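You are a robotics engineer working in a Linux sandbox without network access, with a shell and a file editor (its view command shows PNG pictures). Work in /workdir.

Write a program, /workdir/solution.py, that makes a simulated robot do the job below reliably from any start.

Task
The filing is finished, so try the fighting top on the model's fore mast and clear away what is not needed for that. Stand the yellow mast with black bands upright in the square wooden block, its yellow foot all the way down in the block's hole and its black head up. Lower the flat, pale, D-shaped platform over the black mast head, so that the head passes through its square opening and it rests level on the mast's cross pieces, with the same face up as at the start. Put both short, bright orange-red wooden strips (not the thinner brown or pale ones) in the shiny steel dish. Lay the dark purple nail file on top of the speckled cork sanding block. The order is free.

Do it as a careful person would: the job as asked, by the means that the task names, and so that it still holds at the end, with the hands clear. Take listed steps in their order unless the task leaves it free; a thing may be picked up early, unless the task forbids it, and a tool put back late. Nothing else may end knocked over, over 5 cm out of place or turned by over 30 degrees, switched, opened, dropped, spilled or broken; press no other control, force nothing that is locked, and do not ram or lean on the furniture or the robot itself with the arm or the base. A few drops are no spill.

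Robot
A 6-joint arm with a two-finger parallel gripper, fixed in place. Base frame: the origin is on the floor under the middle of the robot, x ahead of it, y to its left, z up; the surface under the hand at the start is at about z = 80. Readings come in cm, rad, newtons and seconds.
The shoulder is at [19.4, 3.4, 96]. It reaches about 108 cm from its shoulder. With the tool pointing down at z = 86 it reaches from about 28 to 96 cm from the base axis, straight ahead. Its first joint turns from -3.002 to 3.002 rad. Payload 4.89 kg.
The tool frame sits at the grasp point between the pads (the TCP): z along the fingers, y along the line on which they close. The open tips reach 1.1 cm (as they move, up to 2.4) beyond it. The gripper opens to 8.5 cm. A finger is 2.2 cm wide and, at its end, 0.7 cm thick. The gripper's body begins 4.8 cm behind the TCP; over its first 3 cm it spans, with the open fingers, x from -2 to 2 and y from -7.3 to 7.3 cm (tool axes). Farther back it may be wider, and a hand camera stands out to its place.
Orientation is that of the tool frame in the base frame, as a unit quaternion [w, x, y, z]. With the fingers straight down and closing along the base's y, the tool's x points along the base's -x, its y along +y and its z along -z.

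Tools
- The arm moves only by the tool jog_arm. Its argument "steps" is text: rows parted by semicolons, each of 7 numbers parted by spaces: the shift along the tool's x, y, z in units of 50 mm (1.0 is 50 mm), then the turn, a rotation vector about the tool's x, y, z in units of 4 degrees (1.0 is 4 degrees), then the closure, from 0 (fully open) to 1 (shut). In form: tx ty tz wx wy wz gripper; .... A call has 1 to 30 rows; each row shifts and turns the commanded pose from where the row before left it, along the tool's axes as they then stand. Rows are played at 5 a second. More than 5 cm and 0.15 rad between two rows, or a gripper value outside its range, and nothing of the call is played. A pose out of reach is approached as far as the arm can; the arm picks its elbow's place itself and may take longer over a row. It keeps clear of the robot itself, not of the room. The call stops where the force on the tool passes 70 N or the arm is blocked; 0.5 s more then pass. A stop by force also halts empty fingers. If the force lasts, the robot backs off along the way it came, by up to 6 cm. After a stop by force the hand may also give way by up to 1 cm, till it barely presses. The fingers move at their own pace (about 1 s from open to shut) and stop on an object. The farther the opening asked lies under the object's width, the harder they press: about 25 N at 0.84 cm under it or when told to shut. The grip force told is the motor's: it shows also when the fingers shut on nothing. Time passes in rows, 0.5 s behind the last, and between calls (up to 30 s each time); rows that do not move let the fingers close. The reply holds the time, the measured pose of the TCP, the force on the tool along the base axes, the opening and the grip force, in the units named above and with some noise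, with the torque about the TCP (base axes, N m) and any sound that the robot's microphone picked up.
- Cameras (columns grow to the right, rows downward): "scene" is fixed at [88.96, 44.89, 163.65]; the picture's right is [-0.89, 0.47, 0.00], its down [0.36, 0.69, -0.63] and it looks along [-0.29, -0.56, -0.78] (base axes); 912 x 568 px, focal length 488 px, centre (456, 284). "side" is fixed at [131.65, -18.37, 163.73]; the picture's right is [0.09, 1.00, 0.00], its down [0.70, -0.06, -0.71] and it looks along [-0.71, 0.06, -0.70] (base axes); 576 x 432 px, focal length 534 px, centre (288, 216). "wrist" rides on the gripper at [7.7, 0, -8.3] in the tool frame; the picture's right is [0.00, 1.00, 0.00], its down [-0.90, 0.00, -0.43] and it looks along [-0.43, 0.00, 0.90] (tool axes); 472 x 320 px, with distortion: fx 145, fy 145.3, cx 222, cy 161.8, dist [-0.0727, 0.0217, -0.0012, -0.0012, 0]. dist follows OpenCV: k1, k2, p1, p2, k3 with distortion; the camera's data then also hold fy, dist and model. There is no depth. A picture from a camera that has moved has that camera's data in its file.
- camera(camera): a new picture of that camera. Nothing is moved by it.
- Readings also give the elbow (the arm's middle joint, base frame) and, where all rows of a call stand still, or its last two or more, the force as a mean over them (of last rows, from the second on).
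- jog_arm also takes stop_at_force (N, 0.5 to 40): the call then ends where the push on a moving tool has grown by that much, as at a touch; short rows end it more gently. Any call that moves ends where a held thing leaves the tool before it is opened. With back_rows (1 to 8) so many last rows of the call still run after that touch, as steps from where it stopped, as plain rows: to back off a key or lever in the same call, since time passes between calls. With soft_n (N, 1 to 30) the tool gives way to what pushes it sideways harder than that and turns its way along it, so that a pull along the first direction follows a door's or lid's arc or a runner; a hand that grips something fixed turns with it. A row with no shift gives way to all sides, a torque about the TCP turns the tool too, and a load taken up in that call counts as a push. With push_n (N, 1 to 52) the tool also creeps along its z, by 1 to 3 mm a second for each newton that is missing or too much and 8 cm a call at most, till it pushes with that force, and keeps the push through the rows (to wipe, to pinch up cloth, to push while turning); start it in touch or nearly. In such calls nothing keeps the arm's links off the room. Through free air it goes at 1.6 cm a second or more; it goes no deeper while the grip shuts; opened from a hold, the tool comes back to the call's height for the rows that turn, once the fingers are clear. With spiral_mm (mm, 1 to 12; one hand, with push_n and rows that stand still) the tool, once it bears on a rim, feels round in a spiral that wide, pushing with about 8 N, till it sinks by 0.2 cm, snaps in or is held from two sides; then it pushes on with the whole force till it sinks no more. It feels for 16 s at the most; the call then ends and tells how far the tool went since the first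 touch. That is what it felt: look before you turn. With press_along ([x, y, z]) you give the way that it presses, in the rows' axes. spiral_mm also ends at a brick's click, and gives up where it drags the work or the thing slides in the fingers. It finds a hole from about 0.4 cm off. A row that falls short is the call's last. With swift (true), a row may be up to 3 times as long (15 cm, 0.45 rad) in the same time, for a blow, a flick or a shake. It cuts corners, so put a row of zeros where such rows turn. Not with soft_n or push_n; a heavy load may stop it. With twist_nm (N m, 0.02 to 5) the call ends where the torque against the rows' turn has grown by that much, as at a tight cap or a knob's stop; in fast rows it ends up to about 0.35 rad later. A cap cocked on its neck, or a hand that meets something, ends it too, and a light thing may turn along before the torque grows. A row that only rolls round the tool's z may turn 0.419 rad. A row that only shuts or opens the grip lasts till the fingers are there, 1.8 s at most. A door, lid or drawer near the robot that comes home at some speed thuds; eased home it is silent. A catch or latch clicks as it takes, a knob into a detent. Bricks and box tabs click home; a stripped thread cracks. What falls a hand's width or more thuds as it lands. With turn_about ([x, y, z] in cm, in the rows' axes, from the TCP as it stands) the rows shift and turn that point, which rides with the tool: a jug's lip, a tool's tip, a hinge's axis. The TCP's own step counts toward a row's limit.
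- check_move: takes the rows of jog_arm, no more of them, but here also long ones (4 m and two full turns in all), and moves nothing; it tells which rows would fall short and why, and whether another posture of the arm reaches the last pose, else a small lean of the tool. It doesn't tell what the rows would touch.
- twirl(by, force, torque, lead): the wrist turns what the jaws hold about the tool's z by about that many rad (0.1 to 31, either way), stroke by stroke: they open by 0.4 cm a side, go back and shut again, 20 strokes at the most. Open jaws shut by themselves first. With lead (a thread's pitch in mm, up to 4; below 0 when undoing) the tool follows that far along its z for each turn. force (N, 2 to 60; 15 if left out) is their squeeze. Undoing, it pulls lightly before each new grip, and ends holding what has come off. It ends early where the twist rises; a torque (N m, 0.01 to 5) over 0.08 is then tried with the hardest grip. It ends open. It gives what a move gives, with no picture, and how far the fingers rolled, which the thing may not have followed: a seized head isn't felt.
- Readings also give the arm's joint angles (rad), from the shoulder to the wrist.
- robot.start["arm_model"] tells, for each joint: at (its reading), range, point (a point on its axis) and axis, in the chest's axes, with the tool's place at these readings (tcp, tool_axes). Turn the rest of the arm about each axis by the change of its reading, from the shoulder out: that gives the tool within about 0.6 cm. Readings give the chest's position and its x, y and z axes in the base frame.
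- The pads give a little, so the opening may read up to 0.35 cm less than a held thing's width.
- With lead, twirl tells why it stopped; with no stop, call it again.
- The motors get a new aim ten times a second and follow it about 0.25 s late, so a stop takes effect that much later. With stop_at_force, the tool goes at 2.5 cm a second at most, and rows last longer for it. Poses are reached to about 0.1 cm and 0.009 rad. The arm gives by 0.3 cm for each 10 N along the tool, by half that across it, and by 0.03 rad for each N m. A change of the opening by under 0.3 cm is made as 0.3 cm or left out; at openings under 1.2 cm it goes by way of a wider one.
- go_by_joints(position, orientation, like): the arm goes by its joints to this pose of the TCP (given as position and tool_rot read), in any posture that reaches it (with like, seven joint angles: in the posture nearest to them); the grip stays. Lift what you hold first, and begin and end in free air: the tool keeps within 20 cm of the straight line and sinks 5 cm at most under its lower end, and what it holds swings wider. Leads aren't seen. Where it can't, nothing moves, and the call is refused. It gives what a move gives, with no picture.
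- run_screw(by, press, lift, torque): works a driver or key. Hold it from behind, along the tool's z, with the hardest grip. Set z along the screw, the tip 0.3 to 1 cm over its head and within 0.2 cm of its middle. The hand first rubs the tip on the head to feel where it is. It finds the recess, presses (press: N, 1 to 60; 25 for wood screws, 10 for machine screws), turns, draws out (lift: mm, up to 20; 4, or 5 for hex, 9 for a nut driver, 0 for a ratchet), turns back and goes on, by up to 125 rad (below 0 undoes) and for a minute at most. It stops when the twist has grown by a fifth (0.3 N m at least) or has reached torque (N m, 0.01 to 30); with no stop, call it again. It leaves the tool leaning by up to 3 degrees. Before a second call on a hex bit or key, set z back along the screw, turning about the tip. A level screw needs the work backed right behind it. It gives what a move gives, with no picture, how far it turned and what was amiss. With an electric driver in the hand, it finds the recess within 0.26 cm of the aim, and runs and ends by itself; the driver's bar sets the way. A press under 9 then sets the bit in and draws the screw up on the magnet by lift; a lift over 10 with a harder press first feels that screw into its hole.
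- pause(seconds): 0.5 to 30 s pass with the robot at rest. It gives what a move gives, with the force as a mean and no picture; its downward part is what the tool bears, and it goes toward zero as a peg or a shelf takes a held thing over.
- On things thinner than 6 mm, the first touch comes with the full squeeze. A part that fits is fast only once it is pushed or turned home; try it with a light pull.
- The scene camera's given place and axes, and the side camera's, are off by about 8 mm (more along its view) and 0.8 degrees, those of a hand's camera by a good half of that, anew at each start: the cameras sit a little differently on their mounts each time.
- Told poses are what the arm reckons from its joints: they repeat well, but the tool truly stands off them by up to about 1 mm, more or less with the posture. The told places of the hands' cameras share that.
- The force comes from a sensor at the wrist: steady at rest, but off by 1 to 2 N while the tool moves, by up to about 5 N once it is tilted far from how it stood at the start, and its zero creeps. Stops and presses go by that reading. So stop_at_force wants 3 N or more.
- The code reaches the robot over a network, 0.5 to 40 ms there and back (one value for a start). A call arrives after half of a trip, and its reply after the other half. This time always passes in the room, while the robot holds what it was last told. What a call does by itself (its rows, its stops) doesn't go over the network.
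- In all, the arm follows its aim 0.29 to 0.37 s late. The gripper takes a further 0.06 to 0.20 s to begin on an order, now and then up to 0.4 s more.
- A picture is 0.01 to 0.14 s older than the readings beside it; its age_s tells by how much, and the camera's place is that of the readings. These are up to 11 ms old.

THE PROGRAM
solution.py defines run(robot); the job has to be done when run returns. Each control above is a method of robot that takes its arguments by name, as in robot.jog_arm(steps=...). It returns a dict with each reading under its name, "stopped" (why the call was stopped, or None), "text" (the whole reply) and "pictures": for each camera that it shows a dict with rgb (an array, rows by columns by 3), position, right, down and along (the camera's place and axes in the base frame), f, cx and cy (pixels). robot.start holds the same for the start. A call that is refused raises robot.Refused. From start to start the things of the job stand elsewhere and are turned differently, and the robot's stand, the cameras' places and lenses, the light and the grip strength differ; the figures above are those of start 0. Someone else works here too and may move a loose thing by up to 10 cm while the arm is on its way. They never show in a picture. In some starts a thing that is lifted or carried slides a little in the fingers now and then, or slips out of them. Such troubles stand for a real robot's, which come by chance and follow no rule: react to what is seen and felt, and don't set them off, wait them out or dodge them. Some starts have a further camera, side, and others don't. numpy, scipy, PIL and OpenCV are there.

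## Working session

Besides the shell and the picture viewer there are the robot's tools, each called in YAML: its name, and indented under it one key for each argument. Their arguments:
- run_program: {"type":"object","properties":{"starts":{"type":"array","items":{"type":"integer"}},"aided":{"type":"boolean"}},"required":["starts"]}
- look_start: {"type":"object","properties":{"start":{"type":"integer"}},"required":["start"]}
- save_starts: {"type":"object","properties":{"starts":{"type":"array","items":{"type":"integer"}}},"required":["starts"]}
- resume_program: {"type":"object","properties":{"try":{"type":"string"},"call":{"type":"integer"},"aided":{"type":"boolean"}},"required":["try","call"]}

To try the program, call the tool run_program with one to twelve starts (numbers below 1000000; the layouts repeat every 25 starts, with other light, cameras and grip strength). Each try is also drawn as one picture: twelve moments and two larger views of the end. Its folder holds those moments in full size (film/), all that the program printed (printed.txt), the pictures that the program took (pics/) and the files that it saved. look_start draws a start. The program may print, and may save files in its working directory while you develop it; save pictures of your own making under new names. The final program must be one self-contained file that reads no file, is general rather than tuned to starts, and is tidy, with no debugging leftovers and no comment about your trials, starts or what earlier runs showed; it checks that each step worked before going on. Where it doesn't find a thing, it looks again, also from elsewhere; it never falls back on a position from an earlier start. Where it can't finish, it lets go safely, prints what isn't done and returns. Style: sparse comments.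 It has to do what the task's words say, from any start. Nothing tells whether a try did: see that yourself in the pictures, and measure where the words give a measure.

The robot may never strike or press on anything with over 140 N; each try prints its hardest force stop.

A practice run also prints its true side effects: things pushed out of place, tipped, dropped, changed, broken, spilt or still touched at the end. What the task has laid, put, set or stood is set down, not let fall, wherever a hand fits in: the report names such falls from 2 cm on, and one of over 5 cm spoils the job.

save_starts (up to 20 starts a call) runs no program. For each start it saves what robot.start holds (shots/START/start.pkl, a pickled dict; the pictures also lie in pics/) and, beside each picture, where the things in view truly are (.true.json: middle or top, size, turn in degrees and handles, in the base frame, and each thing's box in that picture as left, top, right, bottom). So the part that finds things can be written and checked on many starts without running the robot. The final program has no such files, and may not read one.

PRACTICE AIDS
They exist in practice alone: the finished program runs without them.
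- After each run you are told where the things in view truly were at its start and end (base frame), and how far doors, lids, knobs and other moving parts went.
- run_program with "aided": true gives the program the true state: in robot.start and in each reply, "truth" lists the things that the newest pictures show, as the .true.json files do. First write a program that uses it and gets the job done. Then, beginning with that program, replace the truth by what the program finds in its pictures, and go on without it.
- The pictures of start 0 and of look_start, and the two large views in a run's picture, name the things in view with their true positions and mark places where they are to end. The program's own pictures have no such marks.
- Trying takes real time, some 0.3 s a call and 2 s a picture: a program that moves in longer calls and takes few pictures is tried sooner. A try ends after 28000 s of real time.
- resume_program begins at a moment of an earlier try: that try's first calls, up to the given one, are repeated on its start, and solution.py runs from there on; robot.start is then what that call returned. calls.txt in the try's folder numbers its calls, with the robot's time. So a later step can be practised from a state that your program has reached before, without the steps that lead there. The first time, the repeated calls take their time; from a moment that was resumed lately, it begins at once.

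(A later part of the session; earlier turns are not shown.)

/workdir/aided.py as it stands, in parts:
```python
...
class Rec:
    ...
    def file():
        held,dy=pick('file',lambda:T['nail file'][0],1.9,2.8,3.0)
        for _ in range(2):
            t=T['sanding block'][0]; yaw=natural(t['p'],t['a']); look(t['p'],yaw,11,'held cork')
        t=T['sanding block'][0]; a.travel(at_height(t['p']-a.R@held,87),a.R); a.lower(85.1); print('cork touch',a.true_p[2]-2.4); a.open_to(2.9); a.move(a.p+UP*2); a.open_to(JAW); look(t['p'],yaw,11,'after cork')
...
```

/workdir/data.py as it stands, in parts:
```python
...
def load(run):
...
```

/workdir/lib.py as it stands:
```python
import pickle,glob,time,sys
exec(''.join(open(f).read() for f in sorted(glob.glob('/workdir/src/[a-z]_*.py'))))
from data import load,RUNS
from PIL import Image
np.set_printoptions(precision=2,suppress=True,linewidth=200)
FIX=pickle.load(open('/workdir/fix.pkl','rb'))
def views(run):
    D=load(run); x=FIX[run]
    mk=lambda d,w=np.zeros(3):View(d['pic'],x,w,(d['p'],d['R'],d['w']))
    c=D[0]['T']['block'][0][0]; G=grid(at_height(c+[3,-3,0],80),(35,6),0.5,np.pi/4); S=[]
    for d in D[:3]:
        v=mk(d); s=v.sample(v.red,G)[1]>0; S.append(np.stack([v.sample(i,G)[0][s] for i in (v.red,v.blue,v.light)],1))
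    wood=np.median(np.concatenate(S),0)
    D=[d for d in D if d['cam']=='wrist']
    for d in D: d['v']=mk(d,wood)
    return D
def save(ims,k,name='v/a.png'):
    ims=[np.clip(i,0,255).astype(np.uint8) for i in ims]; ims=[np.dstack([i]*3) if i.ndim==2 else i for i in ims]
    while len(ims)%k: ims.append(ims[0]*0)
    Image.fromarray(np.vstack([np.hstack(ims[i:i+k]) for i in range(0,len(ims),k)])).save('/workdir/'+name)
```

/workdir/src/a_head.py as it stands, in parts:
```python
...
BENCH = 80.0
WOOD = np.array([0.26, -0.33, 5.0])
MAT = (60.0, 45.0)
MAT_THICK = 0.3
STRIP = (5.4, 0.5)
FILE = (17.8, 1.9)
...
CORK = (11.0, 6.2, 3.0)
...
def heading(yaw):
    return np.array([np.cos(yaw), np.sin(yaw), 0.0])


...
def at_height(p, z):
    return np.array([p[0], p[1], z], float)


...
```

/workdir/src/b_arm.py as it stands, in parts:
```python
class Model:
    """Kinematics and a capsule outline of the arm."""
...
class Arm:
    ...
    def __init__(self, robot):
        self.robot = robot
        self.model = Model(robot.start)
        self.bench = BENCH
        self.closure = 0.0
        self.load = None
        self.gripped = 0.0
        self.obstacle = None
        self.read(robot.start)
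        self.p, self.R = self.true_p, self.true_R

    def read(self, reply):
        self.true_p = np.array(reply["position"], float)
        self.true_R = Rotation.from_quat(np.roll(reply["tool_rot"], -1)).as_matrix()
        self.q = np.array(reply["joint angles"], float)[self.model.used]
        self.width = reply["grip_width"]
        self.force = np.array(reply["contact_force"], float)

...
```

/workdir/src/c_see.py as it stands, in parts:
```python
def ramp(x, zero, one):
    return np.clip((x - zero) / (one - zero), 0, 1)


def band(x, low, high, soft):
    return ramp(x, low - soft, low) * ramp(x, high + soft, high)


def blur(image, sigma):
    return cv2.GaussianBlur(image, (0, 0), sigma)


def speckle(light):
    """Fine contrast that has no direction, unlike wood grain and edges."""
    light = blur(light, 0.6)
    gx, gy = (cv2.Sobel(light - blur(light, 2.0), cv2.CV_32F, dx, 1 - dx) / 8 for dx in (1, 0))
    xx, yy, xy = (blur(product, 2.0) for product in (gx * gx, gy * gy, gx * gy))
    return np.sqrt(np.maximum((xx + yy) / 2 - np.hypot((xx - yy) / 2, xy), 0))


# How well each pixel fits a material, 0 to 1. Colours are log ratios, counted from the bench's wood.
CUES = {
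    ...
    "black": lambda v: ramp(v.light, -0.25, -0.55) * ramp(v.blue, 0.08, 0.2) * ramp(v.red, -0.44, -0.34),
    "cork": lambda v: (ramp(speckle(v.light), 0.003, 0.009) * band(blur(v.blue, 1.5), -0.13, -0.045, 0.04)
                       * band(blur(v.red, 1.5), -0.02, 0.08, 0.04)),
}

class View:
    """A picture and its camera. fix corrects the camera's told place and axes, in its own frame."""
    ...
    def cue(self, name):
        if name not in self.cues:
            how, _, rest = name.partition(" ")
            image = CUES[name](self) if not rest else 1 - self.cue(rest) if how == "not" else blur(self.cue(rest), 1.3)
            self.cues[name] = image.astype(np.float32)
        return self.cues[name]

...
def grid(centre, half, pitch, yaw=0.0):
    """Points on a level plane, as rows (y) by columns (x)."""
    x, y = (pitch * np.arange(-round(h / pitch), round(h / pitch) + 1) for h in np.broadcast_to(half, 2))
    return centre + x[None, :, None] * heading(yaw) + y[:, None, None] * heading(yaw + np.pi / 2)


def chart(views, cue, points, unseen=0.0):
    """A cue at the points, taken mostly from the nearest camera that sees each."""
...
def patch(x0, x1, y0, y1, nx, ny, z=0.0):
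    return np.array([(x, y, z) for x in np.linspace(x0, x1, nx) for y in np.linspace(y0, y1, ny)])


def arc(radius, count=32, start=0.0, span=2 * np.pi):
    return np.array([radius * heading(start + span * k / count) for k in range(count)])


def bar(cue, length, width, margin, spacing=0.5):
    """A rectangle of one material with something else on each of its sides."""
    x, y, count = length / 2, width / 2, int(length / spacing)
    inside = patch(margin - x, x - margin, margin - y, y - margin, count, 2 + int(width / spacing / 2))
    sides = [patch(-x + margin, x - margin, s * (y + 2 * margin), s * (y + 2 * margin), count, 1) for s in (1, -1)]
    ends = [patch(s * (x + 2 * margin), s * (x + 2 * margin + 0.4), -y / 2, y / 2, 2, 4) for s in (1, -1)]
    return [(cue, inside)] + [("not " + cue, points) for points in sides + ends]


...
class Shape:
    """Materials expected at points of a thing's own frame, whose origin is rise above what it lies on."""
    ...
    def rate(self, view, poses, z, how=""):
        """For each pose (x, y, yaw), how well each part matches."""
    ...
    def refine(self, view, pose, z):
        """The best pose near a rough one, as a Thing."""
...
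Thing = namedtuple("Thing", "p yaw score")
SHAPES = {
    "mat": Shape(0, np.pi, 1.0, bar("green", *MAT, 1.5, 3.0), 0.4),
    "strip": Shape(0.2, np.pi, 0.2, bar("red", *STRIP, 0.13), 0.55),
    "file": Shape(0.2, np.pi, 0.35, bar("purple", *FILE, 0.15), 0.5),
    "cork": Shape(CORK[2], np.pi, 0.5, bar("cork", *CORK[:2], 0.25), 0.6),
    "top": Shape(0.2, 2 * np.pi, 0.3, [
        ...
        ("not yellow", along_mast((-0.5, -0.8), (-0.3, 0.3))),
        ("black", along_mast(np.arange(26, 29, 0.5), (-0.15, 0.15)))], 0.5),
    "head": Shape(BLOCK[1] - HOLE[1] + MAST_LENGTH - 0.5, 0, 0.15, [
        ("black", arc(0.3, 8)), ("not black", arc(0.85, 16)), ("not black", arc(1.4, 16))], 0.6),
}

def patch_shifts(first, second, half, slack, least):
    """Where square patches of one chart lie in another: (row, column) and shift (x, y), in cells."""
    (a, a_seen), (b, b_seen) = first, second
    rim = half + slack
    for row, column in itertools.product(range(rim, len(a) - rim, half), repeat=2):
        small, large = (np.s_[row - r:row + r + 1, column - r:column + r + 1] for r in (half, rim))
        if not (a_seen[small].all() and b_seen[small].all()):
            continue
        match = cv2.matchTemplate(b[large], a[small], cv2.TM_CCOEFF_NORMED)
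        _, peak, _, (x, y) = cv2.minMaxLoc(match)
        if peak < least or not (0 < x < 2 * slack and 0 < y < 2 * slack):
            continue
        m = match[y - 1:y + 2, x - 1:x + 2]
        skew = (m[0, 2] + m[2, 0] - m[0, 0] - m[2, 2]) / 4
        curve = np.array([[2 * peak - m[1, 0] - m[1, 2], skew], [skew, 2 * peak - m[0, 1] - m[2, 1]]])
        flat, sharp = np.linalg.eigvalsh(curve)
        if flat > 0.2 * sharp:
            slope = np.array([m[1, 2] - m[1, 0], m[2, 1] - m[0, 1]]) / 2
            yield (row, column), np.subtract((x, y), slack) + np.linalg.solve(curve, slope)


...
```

View /workdir/v/a.png

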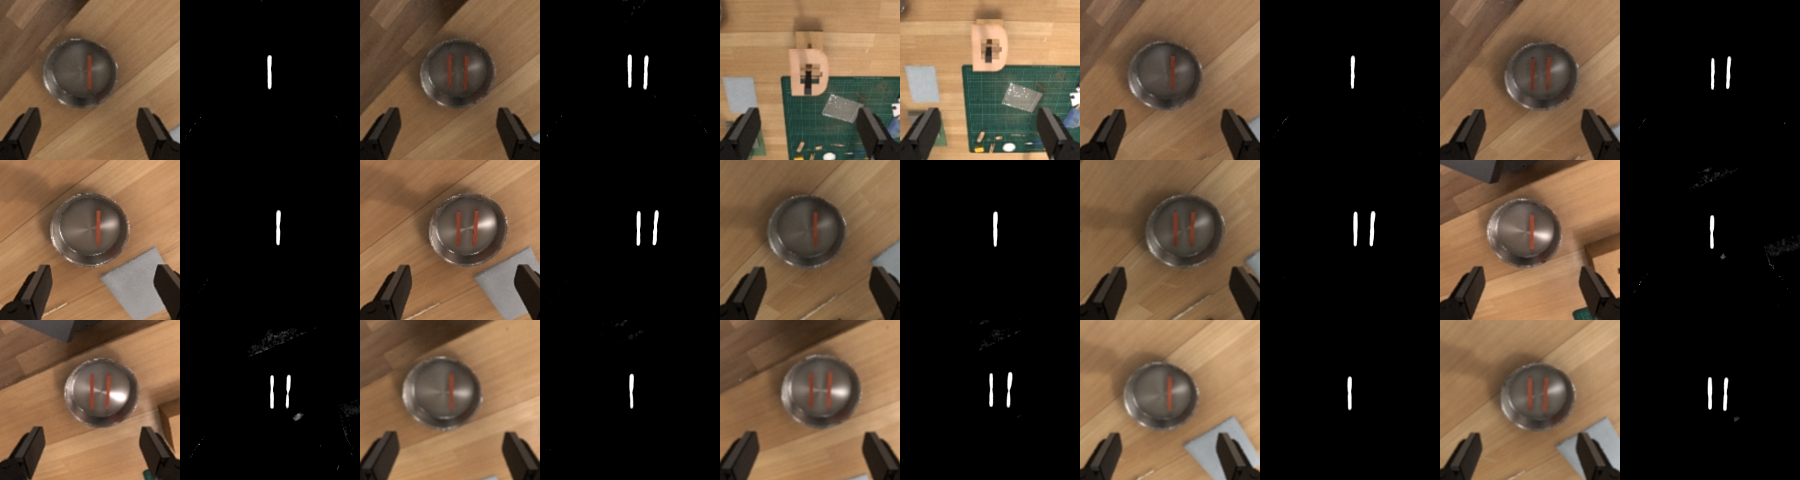

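```bash
cd /workdir && cat > t10.py <<'EOF'
from lib import *
ims=[]
for run in ['006_start1','006_start7','008_start2']:
    D=views(run); last=None
    for i,d in enumerate(D):
        v=d['v']; T=d['T']
        if d['tag'] in('after cork','held cork','lifted file') and d['tag']!=last:
            last=d['tag']
            c=T['file'][0]; k=SHAPES['file'].refine(v,(*c[0][:2],c[1]),c[0][2]); print(run,d['tag'],k.p-c[0],SHAPES['file'].rate(v,np.array([[*k.p[:2],k.yaw]]),c[0][2]).ravel())
            s=np.s_[20:300,140:310]
            ims+= [v.rgb[s],np.dstack([v.cue('purple'),v.cue('cork'),v.cue('dark')])[s]*255*v.clear[s][...,None]]
save(ims,6)
EOF
python3 t10.py
```

```text
006_start1 lifted file [-0.08 -0.22  0.  ] [0.89 0.97 0.97 0.98 0.98]
006_start1 held cork [-0.19 -0.08  0.  ] [0.81 0.97 0.97 0.98 0.98]
006_start1 after cork [-0.19 -0.18  0.  ] [0.63 0.98 0.98 0.98 0.98]
006_start7 lifted file [0.22 0.15 0.  ] [0.9  0.97 0.97 0.98 0.98]
006_start7 held cork [ 0.09 -0.07  0.  ] [0.84 0.97 0.97 0.98 0.98]
006_start7 after cork [0.15 0.3  0.  ] [0.6  0.98 0.98 0.98 0.98]
008_start2 lifted file [ 0.07 -0.12  0.  ] [0.95 0.98 0.97 0.97 0.96]
008_start2 held cork [ 0.12 -0.11  0.  ] [0.88 0.98 0.97 0.97 0.96]
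008_start2 after cork [ 0.04 -0.07  0.  ] [0.64 0.98 0.98 0.98 0.98]
```

View /workdir/v/a.png

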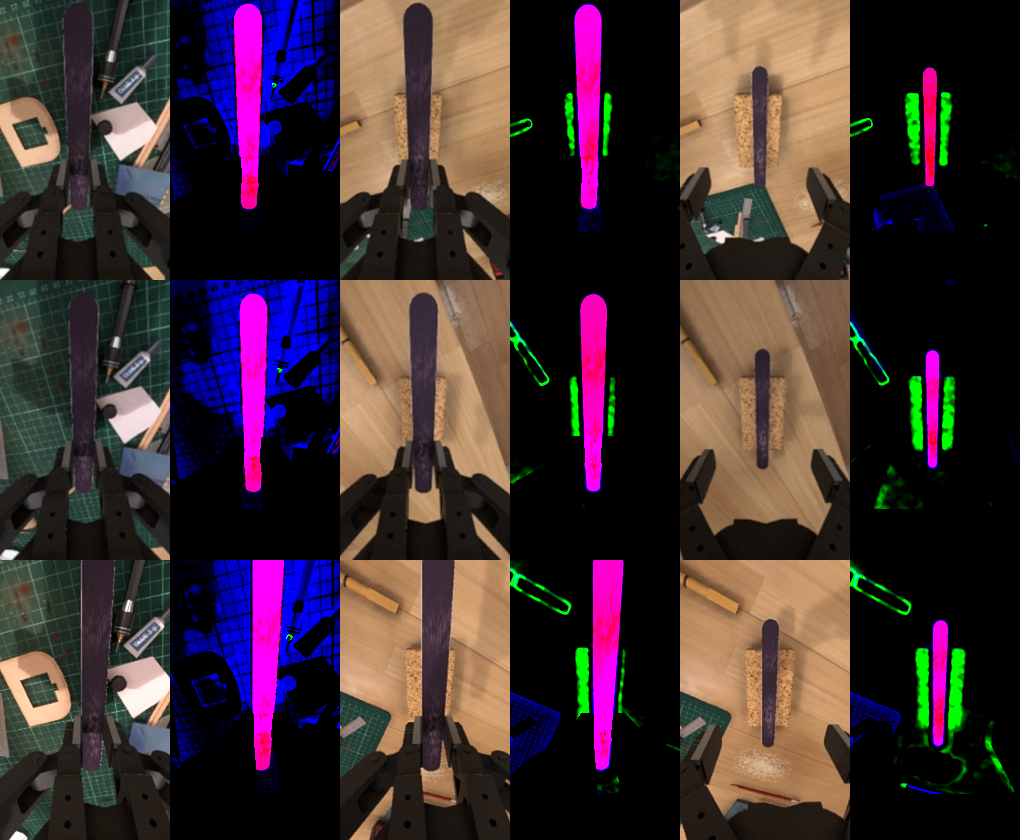

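```bash
cd /workdir && python3 - <<'EOF'
import re
s=open('src/c_see.py').read()
s=s.replace('''# How well each pixel fits''','''def cork(view):
    """Speckled tan, taken to go on under the nail file."""
    tan = band(blur(view.blue, 1.5), -0.13, -0.045, 0.04) * band(blur(view.red, 1.5), -0.02, 0.08, 0.04)
    seen = (tan * ramp(speckle(view.light), 0.003, 0.009)).astype(np.float32)
    covered = cv2.dilate(view.cue("purple"), np.ones((13, 13)))
    return np.maximum(seen, covered * cv2.morphologyEx(seen, cv2.MORPH_CLOSE, np.ones((51, 51))))


# How well each pixel fits''')
s=s.replace('''    "cork": lambda v: (ramp(speckle(v.light), 0.003, 0.009) * band(blur(v.blue, 1.5), -0.13, -0.045, 0.04)
                       * band(blur(v.red, 1.5), -0.02, 0.08, 0.04)),
''','''    "cork": cork,
''')
s=s.replace('''def bar(cue, length, width, margin, spacing=0.5):
    """A rectangle of one material with something else on each of its sides."""
    x, y, count = length / 2, width / 2, int(length / spacing)
    inside = patch(margin - x, x - margin, margin - y, y - margin, count, 2 + int(width / spacing / 2))
    sides = [patch(-x + margin, x - margin, s * (y + 2 * margin), s * (y + 2 * margin), count, 1) for s in (1, -1)]
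    ends = [patch(s * (x + 2 * margin), s * (x + 2 * margin + 0.4), -y / 2, y / 2, 2, 4) for s in (1, -1)]
    return [(cue, inside)] + [("not " + cue, points) for points in sides + ends]
''','''def bar(cue, length, width, inset, outset):
    """A rectangle of one material with something else on each of its sides."""
    x, y, count = length / 2, width / 2, int(2 * length)
    inside = patch(inset - x, x - inset, inset - y, y - inset, count, 2 + int(width))
    sides = [patch(inset - x, x - inset, s * (y + outset), s * (y + outset), count, 1) for s in (1, -1)]
    ends = [patch(s * (x + outset), s * (x + outset + 0.4), -y / 2, y / 2, 2, 4) for s in (1, -1)]
    return [(cue, inside)] + [("not " + cue, points) for points in sides + ends]
''')
s=s.replace('''    "mat": Shape(0, np.pi, 1.0, bar("green", *MAT, 1.5, 3.0), 0.4),
''','')
s=s.replace('bar("red", *STRIP, 0.13), 0.55)','bar("red", *STRIP, 0.13, 0.26), 0.6)')
s=s.replace('bar("purple", *FILE, 0.15), 0.5)','bar("purple", *FILE, 0.35, 0.2), 0.62)')
s=s.replace('bar("cork", *CORK[:2], 0.25), 0.6)','bar("cork", *CORK[:2], 0.3, 0.45), 0.6)')
s=s.replace('(-0.15, 0.15)))], 0.5),','(-0.15, 0.15)))], 0.62),')
s=s.replace('("not black", arc(1.4, 16))], 0.6),','("not black", arc(1.4, 16))], 0.8),')
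s=s.replace('''def patch_shifts(''','''def find_mat(views, centre):
    """The rectangle of the mat's size that holds the most green; its y axis points toward the centre."""
    best = Thing(centre, 0.0, 0.0)
    for yaw in np.radians(np.arange(0, 180, 2)):
        points = grid(at_height(centre, BENCH + MAT_THICK), 130, 1.0, yaw)
        share = cv2.blur(chart(views, "green", points, 0.3), MAT)
        if share.max() > best.score:
            best = Thing(points.reshape(-1, 3)[share.argmax()], yaw, share.max())
    return best._replace(yaw=best.yaw + np.pi * ((centre - best.p) @ heading(best.yaw + np.pi / 2) < 0))


def patch_shifts(''')
open('src/c_see.py','w').write(s)
s=open('src/a_head.py').read()
s=s.replace('MAT = (60.0, 45.0)','MAT = (59, 45)')
open('src/a_head.py','w').write(s)
s=open('src/b_arm.py').read()
s=s.replace('        self.bench = BENCH\n','').replace('self.bench','BENCH')
open('src/b_arm.py','w').write(s)
EOF
cat > t9.py <<'EOF'
from lib import *
import json
for s in range(15):
    st=pickle.load(open(f'shots/{s}/start.pkl','rb')); out=f'{s} '
    for cams in (('scene',),('side',),('scene','side','wrist')):
        t0=time.time(); m=find_mat([View(st['pictures'][c]) for c in cams],Model(st).base)
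        out+=f"{m.p[:2].round(0)} {np.degrees(m.yaw):.0f} s{m.score:.2f} {time.time()-t0:.1f}s | "
    print(out)
EOF
python3 t9.py; python3 t5.py file cork
```

```text
0 [ 84. -37.] 46 s0.75 0.8s | [ 78. -39.] 44 s0.65 0.7s | [ 82. -38.] 44 s0.64 2.0s | 
1 [ 81. -39.] 46 s0.75 0.7s | [ 79. -37.] 44 s0.66 0.7s | [ 80. -38.] 44 s0.63 2.2s | 
2 [ 82. -37.] 44 s0.72 0.9s | [ 80. -38.] 44 s0.75 0.8s | [ 80. -37.] 44 s0.56 2.2s | 
3 [ 77. -45.] 44 s0.74 0.9s | [ 81. -43.] 46 s0.68 0.8s | [ 77. -46.] 42 s0.64 2.3s | 
4 [ 77. -33.] 46 s0.71 0.9s | [ 77. -33.] 44 s0.71 0.8s | [ 76. -34.] 44 s0.50 2.2s | 
5 [ 85. -38.] 46 s0.74 0.9s | [ 87. -40.] 46 s0.76 0.7s | [ 87. -38.] 44 s0.57 2.2s | 
6 [ 78. -34.] 44 s0.76 0.8s | [ 77. -33.] 46 s0.76 0.7s | [ 77. -35.] 46 s0.49 2.1s | 
7 [ 80. -39.] 44 s0.71 0.8s | [ 81. -39.] 46 s0.74 0.7s | [ 81. -38.] 46 s0.65 2.1s | 
8 [ 81. -37.] 44 s0.75 0.8s | [ 82. -36.] 44 s0.71 0.7s | [ 81. -37.] 44 s0.63 2.2s | 
9 [ 82. -31.] 46 s0.76 0.8s | [ 80. -32.] 44 s0.76 0.7s | [ 80. -31.] 46 s0.47 2.2s | 
10 [ 88. -33.] 44 s0.74 0.9s | [ 85. -34.] 44 s0.75 0.8s | [ 83. -34.] 44 s0.54 2.2s | 
11 [ 84. -35.] 46 s0.78 0.9s | [ 83. -34.] 44 s0.76 0.8s | [ 84. -35.] 44 s0.61 2.2s | 
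12 [ 81. -39.] 44 s0.75 0.9s | [ 80. -38.] 46 s0.77 0.7s | [ 79. -39.] 48 s0.61 2.2s | 
13 [ 70. -37.] 46 s0.68 0.8s | [ 74. -38.] 46 s0.74 0.9s | [ 72. -37.] 42 s0.62 2.3s | 
14 [ 77. -31.] 46 s0.74 1.0s | [ 76. -34.] 44 s0.70 0.9s | [ 77. -35.] 46 s0.59 2.4s | 
===== file
_start1 0.3s survey *0.95 (85,-29)0.52 *0.51 (75,-18)0.49 | [-0.01 -0.12 +0.4 s0.95] [-0.02 -0.13 +0.4 s0.96] 
_start7 0.3s survey *0.95 (83,-26)0.51 *0.50 (75,-18)0.50 | [+0.07 +0.19 +0.0 s0.96] [+0.08 +0.19 -0.1 s0.97] 
_start2 0.4s survey *0.92 (75,-18)0.52 *0.52 (83,-30)0.49 | [+0.01 -0.10 +0.0 s0.97] [-0.00 -0.09 +0.2 s0.97] 
_start3 0.4s survey *0.96 (75,-25)0.52 *0.51 (83,-37)0.49 | [+0.10 +0.13 +0.2 s0.96] [+0.09 +0.11 +0.2 s0.98] [+0.09 +0.06 +0.2 s0.97] [+0.07 +0.06 +0.2 s0.98] 
_start4 0.4s survey *0.95 (71,-14)0.52 *0.51 (81,-25)0.49 | [-0.09 +0.02 +0.1 s0.95] [+0.00 +0.02 +0.2 s0.96] [-0.08 +0.05 -0.1 s0.95] [+0.01 +0.04 +0.2 s0.96] 
_start5 0.4s survey *0.95 (82,-18)0.52 *0.51 (89,-29)0.49 | [+0.04 +0.13 +0.4 s0.96] [-0.01 +0.11 +0.4 s0.97] [-0.02 +0.11 +0.4 s0.96] [-0.03 +0.12 +0.4 s0.97] 
_start6 0.4s survey *0.97 (71,-14)0.51 (81,-25)0.50 (74,-19)0.48 | [-0.04 +0.04 +0.0 s0.96] [-0.01 +0.02 +0.2 s0.97] [+0.36 +0.03 -0.2 s0.86] NONE 
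===== cork
_start1 0.2s survey (80,7)0.74 (82,12)0.54 (48,-30)0.49 (78,2)0.47 | [-0.06 -0.46 +1.8 s0.87] 
_start7 0.1s survey (72,12)0.67 (77,12)0.64 (78,16)0.51 (69,14)0.49 | [-0.04 -0.16 -0.2 s0.86] 
_start2 0.2s survey (80,6)0.65 (86,2)0.60 (79,9)0.58 (25,-74)0.55 | [-0.11 +0.01 +0.3 s0.76] 
_start3 0.2s survey (80,10)0.64 (78,6)0.48 (80,14)0.47 (86,10)0.44 | [-0.06 +0.00 -0.5 s0.92] 
_start4 0.3s survey *0.76 (24,-70)0.55 (78,6)0.47 (86,8)0.47 | [+0.09 +0.21 -1.9 s0.72] 
_start5 0.2s survey (79,20)0.57 (83,20)0.47 (30,-84)0.47 (35,-74)0.47 | [-0.09 -0.27 -0.7 s0.94] 
_start6 0.2s survey *0.77 (24,-70)0.51 (78,10)0.47 (72,10)0.46 | [-0.07 +0.49 -0.6 s0.91] 
```

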